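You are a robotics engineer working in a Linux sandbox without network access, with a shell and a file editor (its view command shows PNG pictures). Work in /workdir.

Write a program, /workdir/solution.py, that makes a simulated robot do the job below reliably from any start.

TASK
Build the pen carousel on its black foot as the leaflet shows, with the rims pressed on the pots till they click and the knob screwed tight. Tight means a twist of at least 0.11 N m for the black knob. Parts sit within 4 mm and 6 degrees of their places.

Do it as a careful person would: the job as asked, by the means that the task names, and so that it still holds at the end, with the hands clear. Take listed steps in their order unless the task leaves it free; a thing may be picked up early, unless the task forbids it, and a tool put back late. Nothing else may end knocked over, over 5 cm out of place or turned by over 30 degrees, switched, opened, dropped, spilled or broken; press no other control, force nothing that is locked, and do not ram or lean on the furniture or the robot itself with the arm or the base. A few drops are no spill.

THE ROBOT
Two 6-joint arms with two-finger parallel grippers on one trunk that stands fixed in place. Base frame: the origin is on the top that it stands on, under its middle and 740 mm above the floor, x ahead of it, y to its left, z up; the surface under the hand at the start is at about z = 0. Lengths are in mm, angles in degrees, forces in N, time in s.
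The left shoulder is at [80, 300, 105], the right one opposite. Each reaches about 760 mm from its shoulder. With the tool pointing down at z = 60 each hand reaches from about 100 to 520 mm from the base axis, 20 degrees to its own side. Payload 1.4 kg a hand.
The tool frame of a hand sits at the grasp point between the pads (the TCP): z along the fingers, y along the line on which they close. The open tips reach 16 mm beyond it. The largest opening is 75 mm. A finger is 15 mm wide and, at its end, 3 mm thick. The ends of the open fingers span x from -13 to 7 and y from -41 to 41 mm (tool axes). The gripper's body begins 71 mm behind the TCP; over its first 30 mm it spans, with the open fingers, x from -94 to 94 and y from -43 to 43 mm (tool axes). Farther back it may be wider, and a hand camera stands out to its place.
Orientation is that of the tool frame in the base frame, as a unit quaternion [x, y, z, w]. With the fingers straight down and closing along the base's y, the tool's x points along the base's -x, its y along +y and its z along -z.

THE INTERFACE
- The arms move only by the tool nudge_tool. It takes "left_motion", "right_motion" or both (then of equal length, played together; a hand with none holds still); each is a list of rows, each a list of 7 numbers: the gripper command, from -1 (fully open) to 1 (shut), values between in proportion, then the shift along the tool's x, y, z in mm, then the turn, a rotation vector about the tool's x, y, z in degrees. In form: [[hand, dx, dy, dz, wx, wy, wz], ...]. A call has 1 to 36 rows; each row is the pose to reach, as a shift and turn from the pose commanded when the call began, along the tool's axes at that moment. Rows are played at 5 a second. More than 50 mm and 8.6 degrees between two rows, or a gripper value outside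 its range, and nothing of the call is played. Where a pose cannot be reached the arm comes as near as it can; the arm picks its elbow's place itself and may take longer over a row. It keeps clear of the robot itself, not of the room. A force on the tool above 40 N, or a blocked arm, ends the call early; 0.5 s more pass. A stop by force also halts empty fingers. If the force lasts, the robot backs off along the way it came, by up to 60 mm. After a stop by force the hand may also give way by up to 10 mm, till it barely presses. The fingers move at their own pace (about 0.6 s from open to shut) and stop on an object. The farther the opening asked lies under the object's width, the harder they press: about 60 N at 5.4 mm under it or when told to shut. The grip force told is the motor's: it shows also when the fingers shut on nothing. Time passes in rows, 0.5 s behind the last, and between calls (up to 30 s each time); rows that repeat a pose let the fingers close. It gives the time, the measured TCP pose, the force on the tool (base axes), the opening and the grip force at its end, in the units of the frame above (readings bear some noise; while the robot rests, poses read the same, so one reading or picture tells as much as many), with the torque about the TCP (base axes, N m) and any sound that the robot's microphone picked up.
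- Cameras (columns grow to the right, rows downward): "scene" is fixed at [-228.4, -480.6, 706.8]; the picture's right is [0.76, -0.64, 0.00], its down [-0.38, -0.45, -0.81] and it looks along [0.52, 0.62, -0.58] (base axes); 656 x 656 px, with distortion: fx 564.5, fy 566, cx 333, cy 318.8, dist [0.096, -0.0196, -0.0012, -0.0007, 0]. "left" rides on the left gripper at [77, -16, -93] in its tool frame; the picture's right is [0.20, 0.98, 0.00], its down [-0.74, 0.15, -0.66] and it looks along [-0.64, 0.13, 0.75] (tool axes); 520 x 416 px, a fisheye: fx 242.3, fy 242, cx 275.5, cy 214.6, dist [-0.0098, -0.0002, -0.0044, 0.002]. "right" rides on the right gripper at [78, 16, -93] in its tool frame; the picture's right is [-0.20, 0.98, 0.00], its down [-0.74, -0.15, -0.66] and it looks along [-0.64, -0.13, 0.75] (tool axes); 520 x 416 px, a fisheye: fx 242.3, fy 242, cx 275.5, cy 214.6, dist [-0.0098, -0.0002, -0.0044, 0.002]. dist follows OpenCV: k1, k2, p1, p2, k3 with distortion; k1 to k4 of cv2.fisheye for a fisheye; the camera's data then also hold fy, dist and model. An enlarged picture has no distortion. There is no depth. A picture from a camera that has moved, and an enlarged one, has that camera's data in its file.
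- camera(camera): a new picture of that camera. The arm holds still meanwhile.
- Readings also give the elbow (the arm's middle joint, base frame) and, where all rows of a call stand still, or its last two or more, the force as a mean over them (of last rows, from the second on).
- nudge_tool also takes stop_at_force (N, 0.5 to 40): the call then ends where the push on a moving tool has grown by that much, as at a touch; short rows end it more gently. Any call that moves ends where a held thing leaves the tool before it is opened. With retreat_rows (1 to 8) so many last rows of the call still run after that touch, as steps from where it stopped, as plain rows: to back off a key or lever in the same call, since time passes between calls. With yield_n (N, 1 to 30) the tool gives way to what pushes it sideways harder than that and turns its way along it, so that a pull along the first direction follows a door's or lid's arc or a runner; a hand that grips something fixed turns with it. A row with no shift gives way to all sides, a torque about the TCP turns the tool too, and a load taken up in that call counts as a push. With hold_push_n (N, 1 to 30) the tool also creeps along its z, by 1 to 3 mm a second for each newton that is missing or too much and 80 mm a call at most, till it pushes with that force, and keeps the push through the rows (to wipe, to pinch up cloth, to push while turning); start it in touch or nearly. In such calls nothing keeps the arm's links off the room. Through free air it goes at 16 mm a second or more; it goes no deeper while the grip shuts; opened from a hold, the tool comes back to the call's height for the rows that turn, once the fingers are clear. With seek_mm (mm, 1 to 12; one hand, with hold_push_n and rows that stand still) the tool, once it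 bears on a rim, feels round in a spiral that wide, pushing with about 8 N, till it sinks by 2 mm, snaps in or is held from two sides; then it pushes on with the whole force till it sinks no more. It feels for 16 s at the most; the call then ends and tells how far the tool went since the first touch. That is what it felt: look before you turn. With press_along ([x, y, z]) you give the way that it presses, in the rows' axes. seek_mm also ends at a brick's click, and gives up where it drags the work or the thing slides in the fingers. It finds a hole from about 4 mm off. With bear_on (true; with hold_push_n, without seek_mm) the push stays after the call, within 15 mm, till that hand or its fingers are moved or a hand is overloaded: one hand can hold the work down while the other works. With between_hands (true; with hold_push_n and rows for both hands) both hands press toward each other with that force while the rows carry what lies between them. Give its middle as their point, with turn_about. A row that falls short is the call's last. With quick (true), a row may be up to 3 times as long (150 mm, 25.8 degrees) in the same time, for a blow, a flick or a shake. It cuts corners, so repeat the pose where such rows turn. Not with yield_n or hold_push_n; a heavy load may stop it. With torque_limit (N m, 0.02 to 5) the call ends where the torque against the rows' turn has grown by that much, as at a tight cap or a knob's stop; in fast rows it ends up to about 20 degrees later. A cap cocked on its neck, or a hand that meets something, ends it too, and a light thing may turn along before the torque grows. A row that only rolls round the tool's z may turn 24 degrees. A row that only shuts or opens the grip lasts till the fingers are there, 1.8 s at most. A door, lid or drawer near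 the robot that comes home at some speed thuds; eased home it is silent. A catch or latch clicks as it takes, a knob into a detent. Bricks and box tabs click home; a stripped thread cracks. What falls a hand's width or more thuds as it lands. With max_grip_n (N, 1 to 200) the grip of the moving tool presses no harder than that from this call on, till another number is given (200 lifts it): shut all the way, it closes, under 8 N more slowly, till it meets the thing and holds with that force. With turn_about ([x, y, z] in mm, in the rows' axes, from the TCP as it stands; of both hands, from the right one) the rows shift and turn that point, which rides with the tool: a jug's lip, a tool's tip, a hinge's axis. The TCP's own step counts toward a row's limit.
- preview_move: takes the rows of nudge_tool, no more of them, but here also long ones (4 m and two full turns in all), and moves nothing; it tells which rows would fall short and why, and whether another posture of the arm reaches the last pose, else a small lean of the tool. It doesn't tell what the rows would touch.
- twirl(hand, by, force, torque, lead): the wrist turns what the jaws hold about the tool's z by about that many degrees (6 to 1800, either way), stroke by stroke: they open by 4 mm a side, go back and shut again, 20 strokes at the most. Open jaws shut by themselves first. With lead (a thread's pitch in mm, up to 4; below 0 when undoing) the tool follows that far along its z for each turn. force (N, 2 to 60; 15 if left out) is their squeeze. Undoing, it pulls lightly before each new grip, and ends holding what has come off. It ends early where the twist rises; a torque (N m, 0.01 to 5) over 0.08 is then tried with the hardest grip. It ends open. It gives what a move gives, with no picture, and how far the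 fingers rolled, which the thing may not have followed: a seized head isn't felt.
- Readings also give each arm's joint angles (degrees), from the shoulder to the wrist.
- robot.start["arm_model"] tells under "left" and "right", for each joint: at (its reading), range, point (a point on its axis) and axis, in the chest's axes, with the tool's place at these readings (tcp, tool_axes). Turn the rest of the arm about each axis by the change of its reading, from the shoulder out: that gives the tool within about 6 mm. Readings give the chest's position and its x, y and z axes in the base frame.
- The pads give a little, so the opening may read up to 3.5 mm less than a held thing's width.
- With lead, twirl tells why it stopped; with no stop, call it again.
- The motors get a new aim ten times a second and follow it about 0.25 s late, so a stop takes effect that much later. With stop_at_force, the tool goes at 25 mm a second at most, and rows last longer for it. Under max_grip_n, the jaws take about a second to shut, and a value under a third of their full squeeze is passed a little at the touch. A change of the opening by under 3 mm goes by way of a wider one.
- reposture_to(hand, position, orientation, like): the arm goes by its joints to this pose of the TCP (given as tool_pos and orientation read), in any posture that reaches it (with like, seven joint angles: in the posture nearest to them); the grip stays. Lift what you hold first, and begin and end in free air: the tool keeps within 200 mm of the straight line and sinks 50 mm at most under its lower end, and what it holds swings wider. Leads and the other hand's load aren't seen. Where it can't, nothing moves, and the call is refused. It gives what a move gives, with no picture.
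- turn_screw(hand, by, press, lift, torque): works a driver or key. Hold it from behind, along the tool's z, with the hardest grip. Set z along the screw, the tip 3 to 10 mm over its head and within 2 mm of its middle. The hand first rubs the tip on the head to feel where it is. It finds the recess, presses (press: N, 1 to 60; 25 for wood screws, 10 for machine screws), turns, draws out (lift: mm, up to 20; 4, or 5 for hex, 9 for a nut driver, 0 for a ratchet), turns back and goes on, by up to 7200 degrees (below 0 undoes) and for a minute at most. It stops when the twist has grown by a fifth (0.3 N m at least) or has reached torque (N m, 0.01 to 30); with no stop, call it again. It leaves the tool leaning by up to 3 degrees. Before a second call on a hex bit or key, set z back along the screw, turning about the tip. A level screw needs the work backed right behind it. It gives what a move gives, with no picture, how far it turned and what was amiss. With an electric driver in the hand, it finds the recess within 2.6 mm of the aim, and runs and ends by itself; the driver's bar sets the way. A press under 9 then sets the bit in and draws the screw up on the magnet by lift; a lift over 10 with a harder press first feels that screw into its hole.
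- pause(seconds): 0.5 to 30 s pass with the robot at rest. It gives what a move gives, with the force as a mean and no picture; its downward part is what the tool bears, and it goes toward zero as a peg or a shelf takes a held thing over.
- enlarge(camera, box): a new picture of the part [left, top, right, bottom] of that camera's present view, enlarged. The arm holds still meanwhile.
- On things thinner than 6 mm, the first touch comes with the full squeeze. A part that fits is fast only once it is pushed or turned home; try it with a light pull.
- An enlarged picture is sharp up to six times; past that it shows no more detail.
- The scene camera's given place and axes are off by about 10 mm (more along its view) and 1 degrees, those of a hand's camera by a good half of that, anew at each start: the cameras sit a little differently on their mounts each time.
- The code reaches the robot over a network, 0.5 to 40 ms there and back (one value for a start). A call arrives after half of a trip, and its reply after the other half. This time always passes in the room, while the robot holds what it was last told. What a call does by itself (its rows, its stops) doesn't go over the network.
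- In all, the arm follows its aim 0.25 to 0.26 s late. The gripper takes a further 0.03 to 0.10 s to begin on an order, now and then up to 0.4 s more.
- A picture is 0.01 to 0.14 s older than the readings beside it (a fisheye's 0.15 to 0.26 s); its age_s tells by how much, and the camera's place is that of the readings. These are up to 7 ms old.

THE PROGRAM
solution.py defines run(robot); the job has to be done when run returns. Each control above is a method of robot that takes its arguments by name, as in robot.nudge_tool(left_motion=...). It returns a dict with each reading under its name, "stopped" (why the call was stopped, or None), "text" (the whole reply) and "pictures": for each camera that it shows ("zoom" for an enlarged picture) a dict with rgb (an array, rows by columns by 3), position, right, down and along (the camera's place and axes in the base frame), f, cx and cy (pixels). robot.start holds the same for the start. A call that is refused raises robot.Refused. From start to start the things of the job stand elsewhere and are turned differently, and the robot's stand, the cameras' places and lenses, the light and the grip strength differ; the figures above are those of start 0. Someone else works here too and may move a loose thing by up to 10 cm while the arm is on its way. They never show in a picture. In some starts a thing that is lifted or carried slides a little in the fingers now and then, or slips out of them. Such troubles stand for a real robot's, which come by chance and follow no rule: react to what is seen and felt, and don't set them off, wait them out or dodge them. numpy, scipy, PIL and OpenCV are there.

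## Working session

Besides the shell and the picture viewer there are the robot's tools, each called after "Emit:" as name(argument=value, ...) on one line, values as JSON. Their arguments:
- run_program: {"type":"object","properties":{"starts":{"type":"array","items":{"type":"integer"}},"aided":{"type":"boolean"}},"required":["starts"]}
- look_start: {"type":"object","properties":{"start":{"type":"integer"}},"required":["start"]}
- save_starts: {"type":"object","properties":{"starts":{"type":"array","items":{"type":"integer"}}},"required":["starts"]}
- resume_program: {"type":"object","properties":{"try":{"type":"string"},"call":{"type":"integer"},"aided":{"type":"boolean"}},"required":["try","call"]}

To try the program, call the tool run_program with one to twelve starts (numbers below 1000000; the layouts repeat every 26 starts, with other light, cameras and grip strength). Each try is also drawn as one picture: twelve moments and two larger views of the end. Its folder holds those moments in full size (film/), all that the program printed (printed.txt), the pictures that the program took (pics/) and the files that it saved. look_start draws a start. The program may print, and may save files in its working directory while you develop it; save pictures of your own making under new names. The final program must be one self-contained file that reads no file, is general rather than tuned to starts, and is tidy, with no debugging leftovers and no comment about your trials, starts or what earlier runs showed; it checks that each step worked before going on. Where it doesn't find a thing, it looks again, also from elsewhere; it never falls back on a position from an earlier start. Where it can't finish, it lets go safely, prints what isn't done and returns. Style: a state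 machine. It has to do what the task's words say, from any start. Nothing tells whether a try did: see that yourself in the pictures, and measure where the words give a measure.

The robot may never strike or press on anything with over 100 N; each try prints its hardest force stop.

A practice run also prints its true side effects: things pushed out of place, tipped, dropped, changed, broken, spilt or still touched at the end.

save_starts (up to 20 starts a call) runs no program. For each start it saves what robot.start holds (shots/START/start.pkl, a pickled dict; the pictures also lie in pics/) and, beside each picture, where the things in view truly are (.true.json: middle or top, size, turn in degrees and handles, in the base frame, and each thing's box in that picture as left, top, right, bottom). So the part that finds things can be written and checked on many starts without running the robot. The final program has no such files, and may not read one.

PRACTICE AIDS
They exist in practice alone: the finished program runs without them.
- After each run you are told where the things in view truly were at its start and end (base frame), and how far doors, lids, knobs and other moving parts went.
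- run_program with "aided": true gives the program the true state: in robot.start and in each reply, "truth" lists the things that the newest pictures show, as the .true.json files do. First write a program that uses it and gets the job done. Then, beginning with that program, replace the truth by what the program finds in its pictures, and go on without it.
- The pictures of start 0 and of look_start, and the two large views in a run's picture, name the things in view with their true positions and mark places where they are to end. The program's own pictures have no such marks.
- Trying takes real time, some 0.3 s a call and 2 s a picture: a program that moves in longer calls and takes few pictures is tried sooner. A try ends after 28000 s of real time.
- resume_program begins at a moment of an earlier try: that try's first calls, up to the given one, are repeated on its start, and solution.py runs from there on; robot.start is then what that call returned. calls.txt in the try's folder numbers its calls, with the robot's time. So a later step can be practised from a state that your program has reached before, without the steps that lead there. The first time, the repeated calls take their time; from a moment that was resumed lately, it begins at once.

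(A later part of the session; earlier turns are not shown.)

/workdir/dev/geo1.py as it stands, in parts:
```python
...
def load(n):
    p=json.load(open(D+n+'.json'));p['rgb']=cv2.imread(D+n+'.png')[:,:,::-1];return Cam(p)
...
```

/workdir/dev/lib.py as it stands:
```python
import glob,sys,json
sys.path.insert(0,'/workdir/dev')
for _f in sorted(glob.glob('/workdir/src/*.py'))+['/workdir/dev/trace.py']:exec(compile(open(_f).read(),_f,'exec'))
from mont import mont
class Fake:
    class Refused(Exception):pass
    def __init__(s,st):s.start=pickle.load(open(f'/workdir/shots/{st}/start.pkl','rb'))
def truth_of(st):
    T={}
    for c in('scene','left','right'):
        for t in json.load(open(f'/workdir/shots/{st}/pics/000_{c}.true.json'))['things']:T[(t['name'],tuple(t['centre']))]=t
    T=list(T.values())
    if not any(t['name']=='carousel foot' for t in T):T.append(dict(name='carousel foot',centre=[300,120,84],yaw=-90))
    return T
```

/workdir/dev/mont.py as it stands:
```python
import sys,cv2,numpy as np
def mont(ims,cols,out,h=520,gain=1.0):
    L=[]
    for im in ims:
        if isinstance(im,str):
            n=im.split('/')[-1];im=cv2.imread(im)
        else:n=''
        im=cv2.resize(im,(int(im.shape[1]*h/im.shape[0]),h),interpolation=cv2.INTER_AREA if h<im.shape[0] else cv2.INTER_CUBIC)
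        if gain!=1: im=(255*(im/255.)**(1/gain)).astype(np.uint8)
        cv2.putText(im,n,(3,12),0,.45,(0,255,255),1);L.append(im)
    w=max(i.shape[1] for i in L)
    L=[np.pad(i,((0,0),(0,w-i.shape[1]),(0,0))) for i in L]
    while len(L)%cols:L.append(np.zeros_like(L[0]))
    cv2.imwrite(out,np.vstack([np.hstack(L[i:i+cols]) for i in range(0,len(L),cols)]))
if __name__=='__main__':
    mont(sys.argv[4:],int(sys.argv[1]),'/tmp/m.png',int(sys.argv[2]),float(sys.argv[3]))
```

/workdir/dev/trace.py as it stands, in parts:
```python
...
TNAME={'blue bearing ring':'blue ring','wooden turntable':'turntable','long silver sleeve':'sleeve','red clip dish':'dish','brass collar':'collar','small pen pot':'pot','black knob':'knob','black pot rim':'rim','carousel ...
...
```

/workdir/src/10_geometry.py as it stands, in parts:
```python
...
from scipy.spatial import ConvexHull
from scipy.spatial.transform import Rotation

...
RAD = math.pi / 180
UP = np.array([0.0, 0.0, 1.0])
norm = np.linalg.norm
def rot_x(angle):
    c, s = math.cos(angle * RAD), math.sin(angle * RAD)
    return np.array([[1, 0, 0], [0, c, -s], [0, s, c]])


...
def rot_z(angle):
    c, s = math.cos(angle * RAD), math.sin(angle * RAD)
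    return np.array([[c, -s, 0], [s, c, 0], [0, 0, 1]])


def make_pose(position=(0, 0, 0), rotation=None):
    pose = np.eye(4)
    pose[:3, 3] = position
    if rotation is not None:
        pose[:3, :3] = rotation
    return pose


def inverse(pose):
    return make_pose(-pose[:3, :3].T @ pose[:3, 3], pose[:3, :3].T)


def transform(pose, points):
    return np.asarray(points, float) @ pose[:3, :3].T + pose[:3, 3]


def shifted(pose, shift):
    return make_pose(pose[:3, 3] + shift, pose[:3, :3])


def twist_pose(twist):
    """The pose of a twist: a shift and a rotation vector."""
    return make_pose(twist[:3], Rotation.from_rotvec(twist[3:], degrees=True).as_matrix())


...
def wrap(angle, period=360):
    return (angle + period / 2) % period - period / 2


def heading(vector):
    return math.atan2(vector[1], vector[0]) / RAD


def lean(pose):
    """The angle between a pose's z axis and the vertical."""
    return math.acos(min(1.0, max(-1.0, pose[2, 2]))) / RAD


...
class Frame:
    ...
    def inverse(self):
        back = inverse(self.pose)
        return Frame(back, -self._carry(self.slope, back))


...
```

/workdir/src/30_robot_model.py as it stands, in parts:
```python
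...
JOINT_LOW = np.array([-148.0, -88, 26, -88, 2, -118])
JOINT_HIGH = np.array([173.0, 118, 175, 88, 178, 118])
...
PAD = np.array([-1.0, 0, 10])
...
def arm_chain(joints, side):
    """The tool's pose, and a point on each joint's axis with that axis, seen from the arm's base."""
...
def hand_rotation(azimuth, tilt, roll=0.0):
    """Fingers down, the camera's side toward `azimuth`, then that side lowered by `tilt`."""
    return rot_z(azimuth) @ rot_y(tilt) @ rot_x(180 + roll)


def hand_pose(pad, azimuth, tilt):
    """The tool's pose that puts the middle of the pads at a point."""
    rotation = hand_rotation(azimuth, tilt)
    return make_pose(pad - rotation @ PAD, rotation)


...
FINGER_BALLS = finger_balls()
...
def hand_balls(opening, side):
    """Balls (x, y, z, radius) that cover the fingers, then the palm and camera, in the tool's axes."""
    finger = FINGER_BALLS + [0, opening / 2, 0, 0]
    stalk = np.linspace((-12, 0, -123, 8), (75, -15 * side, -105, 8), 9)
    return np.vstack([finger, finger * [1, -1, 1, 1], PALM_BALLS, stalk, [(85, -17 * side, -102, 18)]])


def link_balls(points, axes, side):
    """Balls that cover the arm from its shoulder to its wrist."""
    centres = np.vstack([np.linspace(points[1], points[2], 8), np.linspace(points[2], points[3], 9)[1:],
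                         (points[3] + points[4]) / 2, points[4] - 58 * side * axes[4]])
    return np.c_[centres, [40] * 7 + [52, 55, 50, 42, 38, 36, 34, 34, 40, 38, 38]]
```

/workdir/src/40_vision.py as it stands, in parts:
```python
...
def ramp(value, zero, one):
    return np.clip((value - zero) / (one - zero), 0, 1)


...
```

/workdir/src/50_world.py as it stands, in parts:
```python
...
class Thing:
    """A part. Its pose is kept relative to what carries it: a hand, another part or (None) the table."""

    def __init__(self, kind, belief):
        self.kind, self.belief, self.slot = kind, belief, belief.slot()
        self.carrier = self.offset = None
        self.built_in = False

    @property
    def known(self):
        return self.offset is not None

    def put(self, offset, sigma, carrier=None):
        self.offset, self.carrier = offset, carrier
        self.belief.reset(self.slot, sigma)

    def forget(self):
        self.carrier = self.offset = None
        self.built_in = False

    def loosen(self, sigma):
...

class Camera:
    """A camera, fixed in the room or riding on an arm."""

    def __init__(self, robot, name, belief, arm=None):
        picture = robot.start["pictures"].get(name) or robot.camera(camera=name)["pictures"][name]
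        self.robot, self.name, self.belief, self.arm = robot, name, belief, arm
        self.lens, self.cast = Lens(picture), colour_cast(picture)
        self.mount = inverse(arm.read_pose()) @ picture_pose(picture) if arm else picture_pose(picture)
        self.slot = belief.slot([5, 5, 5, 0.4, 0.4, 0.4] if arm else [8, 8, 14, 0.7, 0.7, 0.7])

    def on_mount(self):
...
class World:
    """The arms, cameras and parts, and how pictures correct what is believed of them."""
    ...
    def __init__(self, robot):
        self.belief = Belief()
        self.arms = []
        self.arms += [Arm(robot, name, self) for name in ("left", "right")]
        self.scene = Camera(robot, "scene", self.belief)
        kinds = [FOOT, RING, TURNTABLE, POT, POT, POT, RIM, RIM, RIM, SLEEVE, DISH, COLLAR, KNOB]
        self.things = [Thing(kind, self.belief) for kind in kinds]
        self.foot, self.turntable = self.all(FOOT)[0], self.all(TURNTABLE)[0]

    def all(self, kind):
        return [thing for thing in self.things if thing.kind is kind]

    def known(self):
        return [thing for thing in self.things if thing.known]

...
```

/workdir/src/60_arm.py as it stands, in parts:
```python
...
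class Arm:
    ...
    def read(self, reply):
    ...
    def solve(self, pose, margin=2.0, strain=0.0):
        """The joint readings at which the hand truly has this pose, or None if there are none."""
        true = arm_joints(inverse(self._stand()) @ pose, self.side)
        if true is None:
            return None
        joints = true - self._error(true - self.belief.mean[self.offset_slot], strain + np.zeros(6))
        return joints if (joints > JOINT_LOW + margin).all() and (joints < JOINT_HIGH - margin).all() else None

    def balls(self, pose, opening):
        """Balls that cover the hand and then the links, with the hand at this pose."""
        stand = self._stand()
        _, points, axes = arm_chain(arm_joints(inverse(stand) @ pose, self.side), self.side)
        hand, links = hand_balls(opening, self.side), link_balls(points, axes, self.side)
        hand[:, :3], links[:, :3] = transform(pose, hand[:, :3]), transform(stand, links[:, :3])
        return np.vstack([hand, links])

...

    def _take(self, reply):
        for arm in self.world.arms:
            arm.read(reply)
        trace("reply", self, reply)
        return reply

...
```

```bash
cd /workdir && cat > src/70_planner.py <<'E'
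# ---------------------------------------------------------------------------------------------
# Finding a free way
# ---------------------------------------------------------------------------------------------

HOME = np.array([0.0, 190, 250, 0, 35, 0])


def pose_stance(arm, pose):
    """A hand's pose as a stance: the pads' bearing, distance and height from the arm, swivel, tilt and roll."""
    pad = transform(pose, PAD)
    azimuth, tilt, roll = Rotation.from_matrix(pose[:3, :3] @ rot_x(180)).as_euler("ZYX", degrees=True)
    bearing = heading(pad - arm.base)
    return np.array([bearing, norm((pad - arm.base)[:2]), pad[2], wrap(azimuth - bearing - 180), tilt, roll])


def stance_pose(arm, stance):
    bearing, distance, height, swivel, tilt, roll = stance
    rotation = hand_rotation(bearing + 180 + swivel, tilt, roll)
    return make_pose(arm.base * [1, 1, 0] + rot_z(bearing) @ [distance, 0, height] - rotation @ PAD, rotation)


def stance_gap(a, b):
    """About how far the hand's farthest corner travels between stances."""
    change = abs(a - b)
    around = change[..., 0] * RAD * np.maximum((a[..., 1] + b[..., 1]) / 2, 150)
    return np.hypot(around, norm(change[..., 1:3], axis=-1)) + 1.5 * norm(change[..., 3:], axis=-1)


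def stance_line(arm, a, b, step=10):
    return [stance_pose(arm, stance) for stance in np.linspace(a, b, int(stance_gap(a, b) / step) + 2)[1:]]


class Planner:
    """Keeps one arm, and what it carries, clear of everything else."""

    CLUTTER = 22

    def __init__(self, world, arm, opening, load=None, ignore=()):
        self.arm = arm
        self.hand = hand_balls(opening, arm.side)
        self.body = slice(2 * len(FINGER_BALLS), len(self.hand))
        if load:
            skin = transform(inverse(arm.pose) @ load.pose, load.kind.skin)
            self.hand = np.vstack([self.hand, np.c_[skin, np.full(len(skin), 1 + load.kind.radius / 25)]])
        self.columns = np.array([(0, 0, 28, 2000), (0, 0, 52, 80)] + [(*a.base[:2], 48, 130) for a in world.arms]
                                + [column for thing in world.known() for column in thing.columns()
                                   if thing not in ignore and not thing.held])
        other = world.other(arm)
        self.other = np.vstack([other.links(other.joints), other.rough_hand()])
        self.fence = world.fence

    def _gaps(self, balls, columns):
        beside = norm(balls[:, None, :2] - columns[:, :2], axis=2) - columns[:, 2]
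        above = balls[:, 2:3] - columns[:, 3]
        to_columns = np.hypot(np.maximum(beside, 0), np.maximum(above, 0)).min(1)
        return np.minimum(to_columns, ball_gaps(balls[:, :3], self.other)) - balls[:, 3]

    def check(self, pose):
        """The smallest gap round the arm at a pose (below 0 if it can't be there), and how awkward the pose is."""
        joints = self.arm.solve(pose)
        if joints is None:
            return -99.0, 0.0
        hand, links = np.c_[transform(pose, self.hand[:, :3]), self.hand[:, 3]], self.arm.links(joints)
        gaps = np.minimum(self._gaps(hand, self.columns), ball_gaps(hand[:, :3], links[:8]) - hand[:, 3])
        gaps[self.body] -= 2
        floor = (hand[self.body, 2] - hand[self.body, 3]).min()
        gap = min(gaps.min(), self._gaps(links[4:], self.columns).min() - 5, floor)
        outside = ((hand[:, :2] @ self.fence[:, :2].T + self.fence[:, 2]).max(1) + hand[:, 3]).max()
        cramp = np.minimum(joints - JOINT_LOW, JOINT_HIGH - joints).min()
        return gap, float(2 * ramp(floor, self.CLUTTER + 10, self.CLUTTER - 5) + 6 * ramp(outside, 35, 125)
                          + 2 * ramp(cramp, 10, 2) ** 2)

    def column_cost(self, pose, heights, least=1.5):
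        """The cost of moving the hand up or down through these heights over a pose."""
        worst = 0.0
        for height in heights:
            gap, awkward = self.check(shifted(pose, height * UP))
            if gap < least:
                return math.inf
            worst = max(worst, awkward + 5 * float(ramp(gap, 18, 0)) ** 2)
        return worst

    def _line_cost(self, a, b, least):
        cost = 0.0
        poses = stance_line(self.arm, a, b)
        for pose in poses[3::4] + [pose for index, pose in enumerate(poses) if index % 4 != 3]:
            gap, awkward = self.check(pose)
            if gap < least:
                return math.inf
            cost += 0.3 * awkward + 4 * float(ramp(gap, 35, 5)) ** 2
        return cost / len(poses)

    def way(self, goal):
        """Poses that lead from where the hand is to a goal, or None."""
        ends = [pose_stance(self.arm, pose) for pose in (self.arm.pose, goal)]
        gaps = [self.check(pose)[0] for pose in (self.arm.pose, goal)]
        if gaps[1] < 0:
            return None
        least = max(min(12, gaps[0] - 1, gaps[1] - 1), -5)
        nodes = [end + [0, -back, rise, 0, lean_back, 0] for end in ends for rise in (30, 70, 120, 180)
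                 for back, lean_back in ((0, 0), (0, 15), (50, 0))]
        bearings = np.linspace(ends[0][0], ends[1][0], 3)
        nodes += [np.array([bearing, distance, height, 0, tilt, 0]) for bearing in bearings
                  for distance in (200, 300, 420) for height, tilt in ((150, 25), (230, 35), (300, 50))]
        nodes = np.array(ends + [node for node in nodes if self.check(stance_pose(self.arm, node))[0] > least])
        costs = stance_gap(nodes[:, None], nodes) + 25
        checked = set()
        while True:
            _, before = dijkstra(costs, indices=1, return_predecessors=True)
            if before[0] < 0:
                return None
            route = [0]
            while route[-1] != 1:
                route.append(before[route[-1]])
            legs = list(zip(route, route[1:]))
            fresh = [leg for leg in legs if frozenset(leg) not in checked]
            if not fresh:
                return [stance_line(self.arm, nodes[a], nodes[b]) for a, b in legs]
            a, b = fresh[0]
            checked.add(frozenset((a, b)))
            costs[a, b] = costs[b, a] = costs[a, b] * (1 + self._line_cost(nodes[a], nodes[b], least))


E
python3 - <<'E'
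import re
p='/workdir/src/60_arm.py';s=open(p).read()
a=s.index('    def balls(self, pose, opening):');b=s.index('    def _take(self')
s=s[:a]+'''    def links(self, joints):
        """Balls that cover the links at these joint readings."""
        _, points, axes = arm_chain(joints + self.belief.mean[self.offset_slot], self.side)
        return link_balls(points + self.base, axes, self.side)

    def rough_hand(self):
        """Two big balls that cover the hand and its camera."""
        return np.c_[transform(self.pose, [(-35, 0, -60), (60, 0, -105)]), (90, 50)]

    def shadow_balls(self, with_camera):
        """The balls that can hide something from a camera, the fingers and palm left out."""
        hand = hand_balls(self.opening, self.side)[-15:None if with_camera else -10]
        hand[:, :3] = transform(self.pose, hand[:, :3])
        return np.vstack([hand, self.links(self.joints), [(*self.base[:2], 40, 50)]])

'''+s[b:]
open(p,'w').write(s)
p='/workdir/src/30_robot_model.py';s=open(p).read()
s=s.replace('''def link_balls(points''','''def ball_gaps(points, balls):
    return (cdist(points, balls[:, :3]) - balls[:, 3]).min(1)


def link_balls(points''')
open(p,'w').write(s)
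p='/workdir/src/10_geometry.py';s=open(p).read()
s=s.replace('from scipy.spatial.transform','from scipy.spatial.distance import cdist\nfrom scipy.spatial.transform')
s=s.replace('''    return make_pose(twist[:3], Rotation.from_rotvec(twist[3:], degrees=True).as_matrix())''','''    return make_pose(twist[:3], cv2.Rodrigues(twist[3:] * RAD)[0])''')
open(p,'w').write(s)
p='/workdir/src/50_world.py';s=open(p).read()
s=s.replace('''    def put(self, offset''','''    @property
    def held(self):
        return isinstance(self.carrier, Arm)

    def put(self, offset''')
s=s.replace('''

class Camera:''','''
    def columns(self):
        """Upright cylinders (x, y, radius, top) that cover it."""
        pose = self.pose
        for solid in self.kind.solids:
            low, high = transform(pose, [solid.at, solid.at + solid.top * UP])
            yield (*(low + high)[:2] / 2, solid.radius + norm((high - low)[:2]) / 2,
                   max(low[2], high[2]) + solid.radius * math.sin(lean(pose) * RAD))


class Camera:''',1)
s=s.replace('''    def all(self, kind):''','''    def other(self, arm):
        return self.arms[arm is self.arms[0]]

    def draw_fence(self):
        """Notes the area that the arms and parts take up. Beyond it there may be walls and furniture."""
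        columns = [column for thing in self.known() for column in thing.columns()]
        columns += [(*arm.base[:2], 60, 0) for arm in self.arms]
        self.posts += [(x + radius * math.cos(angle), y + radius * math.sin(angle))
                       for x, y, radius, _ in columns for angle in np.arange(8) * math.pi / 4]
        self.fence = ConvexHull(self.posts).equations

    def all(self, kind):''')
s=s.replace('''self.all(TURNTABLE)[0]
''','''self.all(TURNTABLE)[0]
        self.posts = [arm.pose[:2, 3] for arm in self.arms]
        self.draw_fence()
''')
open(p,'w').write(s)
E
cat >> dev/lib.py <<'E'
def true_world(st):
    w=World(Fake(st));T=truth_of(st)
    for t in T:
        n=TNAME.get(t['name'])
        if n:
            th=[x for x in w.things if x.kind.name==n and not x.known][0]
            th.put(make_pose([*t['centre'][:2],0],rot_z(t['yaw'] if n=='turntable' else 0)),0.1)
    w.draw_fence()
    for a in w.arms:a.joints=a.solve(stance_pose(a,HOME));a.command=a.joints.copy()
    return w
E
cat > /tmp/f1.py <<'E'
import sys;sys.path.insert(0,'/workdir/dev')
from lib import *
TILTS=(0,10,20,25,30,35,40,45,50)
t0=time.time()
for st in range(13):
    w=true_world(st);out=[]
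    if st==0:print([a.joints for a in w.arms])
    pots=w.all(POT);rims=w.all(RIM)
    steps=[(w.all(RING)[0],(0,0,14),168),(w.turntable,(0,0,26),168)]+[(p,w.turntable.pose[:3,:3]@s+31*UP,43) for p,s in zip(pots,SOCKETS)]+[(p,w.turntable.pose[:3,:3]@s+108*UP,116) for p,s in zip(rims,SOCKETS)]+[(w.all(k)[0],(0,0,z),168) for k,z in((SLEEVE,64),(DISH,126),(COLLAR,129),(KNOB,155))]
    for th,seat,mouth in steps:
        k=th.kind;best=(math.inf,);seat=w.foot.position+seat;pk={}
        for arm in w.arms:
            P=Planner(w,arm,min(75,k.width+16),ignore=[th])
            for tilt in TILTS:
                b=heading(th.position-arm.base);b2=heading(seat-arm.base)
                pick=min((P.column_cost(hand_pose(th.position+k.grip_height*UP,b+180+sw,tilt),(0,30,15))+(sw/90)**2,sw) for sw in range(-120,121,15))
                if pick[0]==math.inf:continue
                pk.setdefault(arm.name[0],[]).append(tilt)
                low=seat[2] if k not in(RING,TURNTABLE) else 105-k.grip_height
                place=min((P.column_cost(hand_pose(seat*[1,1,0]+(low+k.grip_height)*UP,b2+180+sw,tilt),np.linspace(mouth+12-low,0,4))+(sw/90)**2,sw) for sw in range(-120,121,15))
                c=pick[0]+place[0]+((tilt-28)/25)**2
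                if c<best[0]:best=(c,arm.name[0],tilt,pick,place)
        out.append(f"{k.name[:4]} "+(f"NONE {pk}" if best[0]==math.inf else f"{best[1]}{best[2]} {best[3][0]:.1f}@{best[3][1]} {best[4][0]:.1f}@{best[4][1]}"))
        th.put(make_pose(seat,th.pose[:3,:3]),.1)
    print(st,' | '.join(out),round(time.time()-t0))
E
python3 /tmp/f1.py
```

```text
[array([  0.  , -32.12,  99.11,  78.02,  90.  ,  -0.  ]), array([ -0.  , -32.12,  99.11,  78.02,  90.  ,   0.  ])]
0 blue l35 0.1@-15 0.3@0 | turn l35 0.0@0 0.3@0 | pot l20 0.0@0 0.2@15 | pot l30 0.0@0 0.1@-30 | pot r40 0.1@30 0.0@0 | rim l25 0.0@0 0.7@0 | rim l30 0.0@0 0.8@-15 | rim r35 0.1@-30 0.7@0 | slee l40 0.0@15 3.2@-15 | dish l25 0.1@30 1.2@0 | coll NONE {'l': [0, 10, 20, 25, 30, 35, 40, 45, 50]} | knob l35 0.9@75 0.0@0 4
1 blue l35 0.0@0 0.3@0 | turn l35 0.2@30 0.3@0 | pot l20 0.0@0 0.3@30 | pot l30 0.0@0 0.0@-15 | pot r35 0.0@-15 0.0@0 | rim l25 0.0@0 0.7@0 | rim l30 0.0@0 0.7@0 | rim r35 0.3@-15 0.7@0 | slee l20 0.1@-30 3.3@0 | dish l35 0.4@0 1.4@0 | coll NONE {'l': [0, 10, 20, 25, 30, 35, 40, 45, 50], 'r': [0, 10, 20, 25, 30, 35, 40, 45, 50]} | knob l25 0.0@0 0.0@0 9
2 blue r30 2.7@45 0.6@0 | turn l35 0.0@0 0.3@0 | pot r45 0.0@0 0.5@60 | pot l25 0.0@15 0.0@-15 | pot r30 0.0@-15 0.0@0 | rim l30 1.3@-90 0.8@15 | rim l30 0.0@-15 0.7@0 | rim r30 0.0@0 0.7@0 | slee r35 0.0@15 3.2@15 | dish l10 3.2@75 1.3@0 | coll NONE {'l': [0, 10, 20, 25, 30, 35, 40, 45, 50], 'r': [0, 10, 20, 25, 30, 35, 40, 45, 50]} | knob r35 0.4@-15 0.0@0 14
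3 blue l35 0.1@-30 0.3@0 | turn l35 0.0@0 0.3@0 | pot l10 0.2@-45 0.1@-30 | pot l20 0.2@-30 0.3@30 | pot l30 0.1@15 0.0@0 | rim r30 0.0@0 0.7@0 | rim l25 0.1@30 0.7@0 | rim l25 0.0@0 0.7@0 | slee l40 0.0@15 3.2@0 | dish l25 0.7@-75 1.2@0 | coll NONE {'l': [0, 35, 40, 45, 50]} | knob l25 0.5@60 0.0@0 18
4 blue l35 0.0@-15 0.3@0 | turn l40 0.0@0 0.1@0 | pot l30 0.0@0 0.1@30 | pot l25 0.7@75 1.5@-15 | pot l35 0.0@0 0.2@-45 | rim l25 0.1@30 0.8@15 | rim l25 2.2@15 0.7@0 | rim l35 0.0@0 0.9@-30 | slee l45 2.5@-60 3.4@15 | dish l35 1.8@45 1.4@0 | coll NONE {'l': [0, 10, 20, 25, 30, 35, 40, 45, 50]} | knob l25 0.0@0 0.0@0 20
5 blue l35 0.0@15 0.3@0 | turn l35 0.2@30 0.3@0 | pot l20 0.0@0 0.2@15 | pot l35 0.2@-45 0.1@-15 | pot l40 0.1@-15 0.2@45 | rim r35 0.1@-30 1.2@60 | rim l30 0.0@0 0.8@-15 | rim r35 0.0@15 0.7@0 | slee r35 0.0@0 3.2@0 | dish NONE {} | coll NONE {'l': [0, 10, 20, 25, 30, 35, 40, 45, 50], 'r': [0, 10, 20, 25, 30, 35, 40, 45, 50]} | knob r30 0.0@0 0.0@0 25
6 blue r35 0.0@0 0.3@0 | turn l35 0.0@-15 0.3@0 | pot l20 0.0@0 0.3@30 | pot l30 0.0@0 0.0@0 | pot r35 0.0@-15 0.0@0 | rim l25 0.0@0 0.7@0 | rim l30 0.0@0 0.7@0 | rim r35 0.3@-30 0.7@0 | slee r45 0.3@15 3.1@0 | dish NONE {'l': [0]} | coll NONE {'l': [0, 10, 20, 25, 30, 35, 40, 45, 50], 'r': [0, 10, 20, 25, 30, 35, 40, 45, 50]} | knob l25 0.0@0 0.0@0 30
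7 blue l35 2.0@-75 0.3@0 | turn l35 0.0@0 0.3@0 | pot l20 0.0@0 0.2@30 | pot l30 0.0@0 0.0@0 | pot r35 0.0@0 0.0@0 | rim l25 0.0@0 0.7@0 | rim l25 0.0@0 0.7@0 | rim r30 0.0@0 0.7@0 | slee l45 0.7@-60 3.3@-15 | dish r30 0.4@45 1.3@0 | coll NONE {'l': [0, 10, 20, 25, 30, 35, 40, 45, 50]} | knob l25 0.0@0 0.0@0 35
8 blue r35 2.7@30 0.3@0 | turn l35 0.0@0 0.3@0 | pot r30 0.0@0 0.0@15 | pot l50 1.2@0 0.4@-60 | pot l30 0.0@-15 0.0@0 | rim r30 0.0@0 0.7@0 | rim l10 0.4@15 0.8@15 | rim l30 0.0@0 0.7@0 | slee l25 0.1@30 3.2@15 | dish l10 2.7@75 1.3@0 | coll NONE {'l': [0, 10, 20, 25, 30, 35, 40, 45, 50], 'r': [30, 35, 40, 45, 50]} | knob r30 0.0@0 0.0@0 39
9 blue l35 0.2@-45 0.3@0 | turn l35 0.4@60 0.3@0 | pot l20 0.0@0 0.2@15 | pot l30 1.1@30 0.0@-15 | pot r30 0.0@0 0.0@0 | rim l25 0.0@0 0.7@0 | rim l30 0.0@0 0.7@0 | rim r30 0.0@0 0.7@0 | slee l25 0.0@-15 3.2@-30 | dish l20 0.1@30 1.1@-30 | coll NONE {'l': [35, 40, 45, 50], 'r': [0, 10, 20, 25, 30, 35, 40, 45, 50]} | knob l25 0.0@0 0.0@0 43
10 blue l35 0.0@0 0.3@0 | turn l35 0.0@0 0.3@0 | pot l20 0.0@0 0.9@-30 | pot l20 0.0@0 0.7@45 | pot l30 0.0@0 0.0@0 | rim l20 0.2@30 0.8@0 | rim l25 0.0@0 0.9@30 | rim l30 0.3@15 0.7@0 | slee NONE {} | dish NONE {} | coll NONE {} | knob l25 0.0@0 0.0@0 46
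11 blue l35 0.6@60 0.3@0 | turn l35 0.0@0 0.3@0 | pot l20 0.5@15 0.2@15 | pot l30 0.0@0 0.1@-30 | pot r35 0.0@0 0.0@0 | rim l25 0.0@0 0.7@0 | rim l30 0.0@0 0.8@-15 | rim r35 0.1@-30 0.7@0 | slee l40 0.1@15 3.4@-15 | dish l10 4.8@75 1.0@0 | coll NONE {'l': [0], 'r': [50]} | knob l25 0.0@0 0.0@0 50
12 blue l35 0.1@0 0.3@0 | turn l40 0.0@0 0.1@0 | pot l40 0.1@0 0.4@60 | pot l20 0.0@0 1.2@15 | pot l30 0.2@-45 0.0@0 | rim l25 0.0@0 1.0@-45 | rim l25 0.0@15 0.7@0 | rim l30 0.0@0 0.7@0 | slee l30 0.0@0 3.2@0 | dish l35 3.7@45 1.4@0 | coll NONE {'l': [20, 25, 30, 35, 40, 45, 50], 'r': [40, 45, 50]} | knob l25 0.0@0 0.0@0 52
```

```bash
cd /workdir && sed -i 's/^TILTS=.*/TILTS=(-30,-20,-10,0,10,20,30,35,40,45,50)/; s/ignore=\[th\])/ignore=[th]+(w.all(DISH) if k is COLLAR else []))/; s/for st in range(13)/for st in (2,4,5,6,8,10,11,12)/; s/range(-120,121,15)/range(-135,136,15)/g' /tmp/f1.py && python3 /tmp/f1.py; python3 dev/mont.py 2 656 1.3 shots/10/pics/000_scene.png shots/5/pics/000_scene.png
```

```text
2 blue r30 2.7@45 0.6@0 | turn l35 0.0@0 0.3@0 | pot r45 0.0@0 0.5@60 | pot l30 0.1@30 0.0@-15 | pot r30 0.0@-15 0.0@0 | rim l30 1.3@-90 0.8@15 | rim l30 0.0@-15 0.7@0 | rim r30 0.0@0 0.7@0 | slee r35 0.0@15 3.2@15 | dish l10 3.2@75 1.3@0 | coll r35 0.4@45 0.5@0 | knob r35 0.4@-15 0.0@0 5
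4 blue l35 0.0@-15 0.3@0 | turn l40 0.0@0 0.1@0 | pot l30 0.0@0 0.1@30 | pot NONE {'l': [-30, -20, -10, 0, 10, 20, 30, 35, 40, 45, 50], 'r': [45, 50]} | pot l35 0.0@0 0.2@-45 | rim l20 0.1@30 0.9@30 | rim l30 2.2@-60 0.8@-15 | rim l35 0.0@0 0.9@-30 | slee l45 2.5@-60 3.4@15 | dish l35 1.8@45 1.4@0 | coll l30 0.0@0 0.5@0 | knob l30 0.0@0 0.0@0 8
5 blue l35 0.0@15 0.3@0 | turn l35 0.2@30 0.3@0 | pot l20 0.0@0 0.2@15 | pot l35 0.2@-45 0.1@-15 | pot l40 0.1@-15 0.2@45 | rim r35 0.1@-30 1.2@60 | rim l30 0.0@0 0.8@-15 | rim r35 0.0@15 0.7@0 | slee r35 0.0@0 3.2@0 | dish l-20 4.4@60 2.9@-120 | coll r40 0.0@15 0.5@0 | knob r30 0.0@0 0.0@0 12
6 blue r35 0.0@0 0.3@0 | turn l35 0.0@-15 0.3@0 | pot l20 0.0@0 0.3@30 | pot l30 0.0@0 0.0@0 | pot r35 0.0@-15 0.0@0 | rim l20 0.0@0 0.8@0 | rim l30 0.0@0 0.7@0 | rim r35 0.3@-30 0.7@0 | slee r45 0.3@15 3.1@0 | dish l-20 5.2@75 2.9@-120 | coll r35 0.0@0 0.5@0 | knob l30 0.0@0 0.0@0 18
8 blue r35 2.7@30 0.3@0 | turn l35 0.0@0 0.3@0 | pot r30 0.0@0 0.0@15 | pot l50 1.2@0 0.4@-60 | pot l30 0.0@-15 0.0@0 | rim r30 0.0@0 0.7@0 | rim l10 0.4@15 0.8@15 | rim l30 0.0@0 0.7@0 | slee l30 0.1@30 3.2@15 | dish l10 2.7@75 1.3@0 | coll r35 0.1@-30 0.5@0 | knob r30 0.0@0 0.0@0 22
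10 blue l35 0.0@0 0.3@0 | turn l35 0.0@0 0.3@0 | pot l20 0.0@0 0.9@-30 | pot l20 0.0@0 0.7@45 | pot l30 0.0@0 0.0@0 | rim l20 0.2@30 0.8@0 | rim l20 0.0@0 0.9@30 | rim l30 0.3@15 0.7@0 | slee NONE {} | dish NONE {'l': [-20]} | coll NONE {} | knob l30 0.0@0 0.0@0 24
11 blue l35 0.6@60 0.3@0 | turn l35 0.0@0 0.3@0 | pot l20 0.5@15 0.2@15 | pot l30 0.0@0 0.1@-30 | pot r35 0.0@0 0.0@0 | rim l30 0.0@0 0.8@15 | rim l30 0.0@0 0.8@-15 | rim r35 0.1@-30 0.7@0 | slee l40 0.1@15 3.4@-15 | dish l10 4.8@75 1.0@0 | coll l-20 0.4@60 4.2@135 | knob l30 0.0@0 0.0@0 29
12 blue l35 0.1@0 0.3@0 | turn l40 0.0@0 0.1@0 | pot l40 0.1@0 0.4@60 | pot l20 0.0@0 1.2@15 | pot l30 0.2@-45 0.0@0 | rim l20 0.0@0 1.0@-45 | rim l30 0.0@15 0.9@30 | rim l30 0.0@0 0.7@0 | slee l30 0.0@0 3.2@0 | dish l35 3.7@45 1.4@0 | coll l30 0.0@0 0.5@0 | knob l30 0.0@0 0.0@0 32
```

View /tmp/m.png

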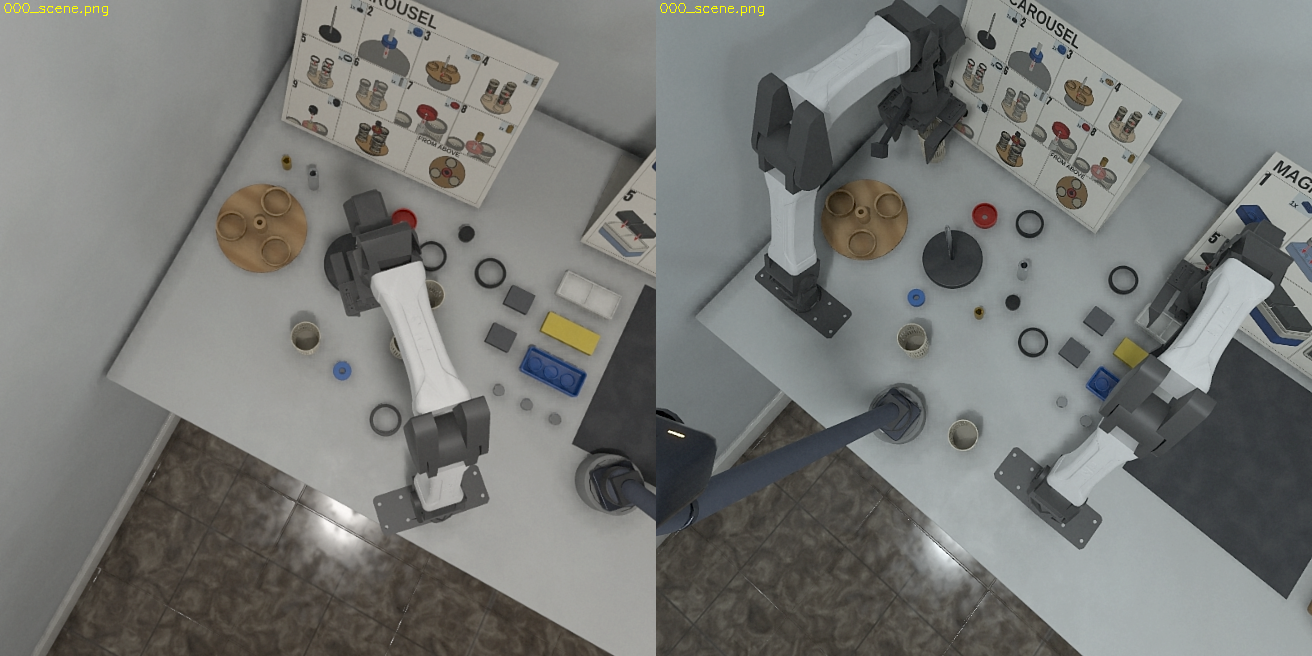

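```bash
cd /workdir && cat > /tmp/f2.py <<'E'
import sys;sys.path.insert(0,'/workdir/dev')
from lib import *
w=true_world(10);arm=w.arms[0]
for k in (COLLAR,SLEEVE):
  th=w.all(k)[0]
  P=Planner(w,arm,k.width+16,ignore=[th]);P2=Planner(w,arm,k.width+16,ignore=[th]+w.all(SLEEVE)+[w.turntable])
  b=heading(th.position-arm.base)
  for tilt in range(25,70,5):
    o=[]
    for sw in(-30,-15,0,15,30):
        p=hand_pose(th.position+k.grip_height*UP,b+180+sw,tilt);q=arm.solve(p)
        o.append('-' if q is None else f"{sw}: q3 {q[2]:.0f} gap {P.check(p)[0]:.0f}/{P2.check(p)[0]:.0f}")
    print(k.name,tilt,o)
for tilt in (-30,0,10,20,30,40,50):
    print(tilt,[(r,max([z for z in range(0,500,10) if arm.solve(stance_pose(arm,[0,r,z,0 if tilt>=0 else 90,tilt,0])) is not None],default=None)) for r in range(150,720,50)])
E
python3 /tmp/f2.py
```

```text
collar 25 ['-', '-', '-', '-', '-']
collar 30 ['-', '-', '-', '-', '-']
collar 35 ['-', '-', '-', '-', '-']
collar 40 ['-', '-', '-', '-', '-']
collar 45 ['-', '-', '-', '-', '-']
collar 50 ['-', '-', '0: q3 34 gap -8/9', '-', '-']
collar 55 ['-', '-15: q3 47 gap -10/-3', '0: q3 51 gap -12/-3', '15: q3 47 gap -6/-3', '-']
collar 60 ['-30: q3 45 gap -20/-15', '-15: q3 58 gap -20/-15', '0: q3 62 gap -15/-15', '15: q3 58 gap -15/-15', '30: q3 45 gap -15/-15']
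collar 65 ['-30: q3 55 gap -28/-28', '-15: q3 67 gap -28/-28', '0: q3 70 gap -28/-28', '15: q3 67 gap -28/-28', '30: q3 55 gap -28/-28']
sleeve 25 ['-', '-', '-', '-', '-']
sleeve 30 ['-', '-', '-', '-', '-']
sleeve 35 ['-', '-', '-', '-', '-']
sleeve 40 ['-', '-15: q3 32 gap 20/20', '0: q3 38 gap 9/9', '15: q3 32 gap 7/7', '-']
sleeve 45 ['-30: q3 39 gap 33/33', '-15: q3 51 gap 13/13', '0: q3 55 gap -2/-2', '15: q3 51 gap -6/-6', '30: q3 39 gap 6/6']
sleeve 50 ['-30: q3 53 gap 34/34', '-15: q3 63 gap 10/10', '0: q3 66 gap -10/-10', '15: q3 63 gap -15/-15', '30: q3 53 gap 1/1']
sleeve 55 ['-30: q3 64 gap 26/26', '-15: q3 73 gap 9/9', '0: q3 76 gap -17/-17', '15: q3 73 gap -22/-22', '30: q3 64 gap -0/-0']
sleeve 60 ['-30: q3 72 gap 18/18', '-15: q3 81 gap 4/4', '0: q3 83 gap -22/-22', '15: q3 81 gap -27/-27', '30: q3 72 gap 0/0']
sleeve 65 ['-30: q3 79 gap 7/7', '-15: q3 87 gap -9/-9', '0: q3 90 gap -24/-24', '15: q3 87 gap -30/-30', '30: q3 79 gap 3/3']
-30 [(150, 110), (200, 130), (250, 140), (300, 140), (350, 130), (400, 110), (450, 60), (500, None), (550, None), (600, None), (650, None), (700, None)]
0 [(150, 150), (200, 160), (250, 160), (300, 150), (350, 130), (400, 90), (450, 30), (500, None), (550, None), (600, None), (650, None), (700, None)]
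10 [(150, 170), (200, 190), (250, 200), (300, 190), (350, 180), (400, 150), (450, 110), (500, 30), (550, None), (600, None), (650, None), (700, None)]
20 [(150, 200), (200, 230), (250, 240), (300, 240), (350, 230), (400, 210), (450, 180), (500, 120), (550, 20), (600, None), (650, None), (700, None)]
30 [(150, 240), (200, 270), (250, 280), (300, 290), (350, 280), (400, 270), (450, 240), (500, 190), (550, 120), (600, 0), (650, None), (700, None)]
40 [(150, 280), (200, 310), (250, 330), (300, 340), (350, 330), (400, 320), (450, 290), (500, 250), (550, 200), (600, 120), (650, None), (700, None)]
50 [(150, 330), (200, 360), (250, 380), (300, 390), (350, 390), (400, 370), (450, 340), (500, 310), (550, 260), (600, 210), (650, 120), (700, None)]
```

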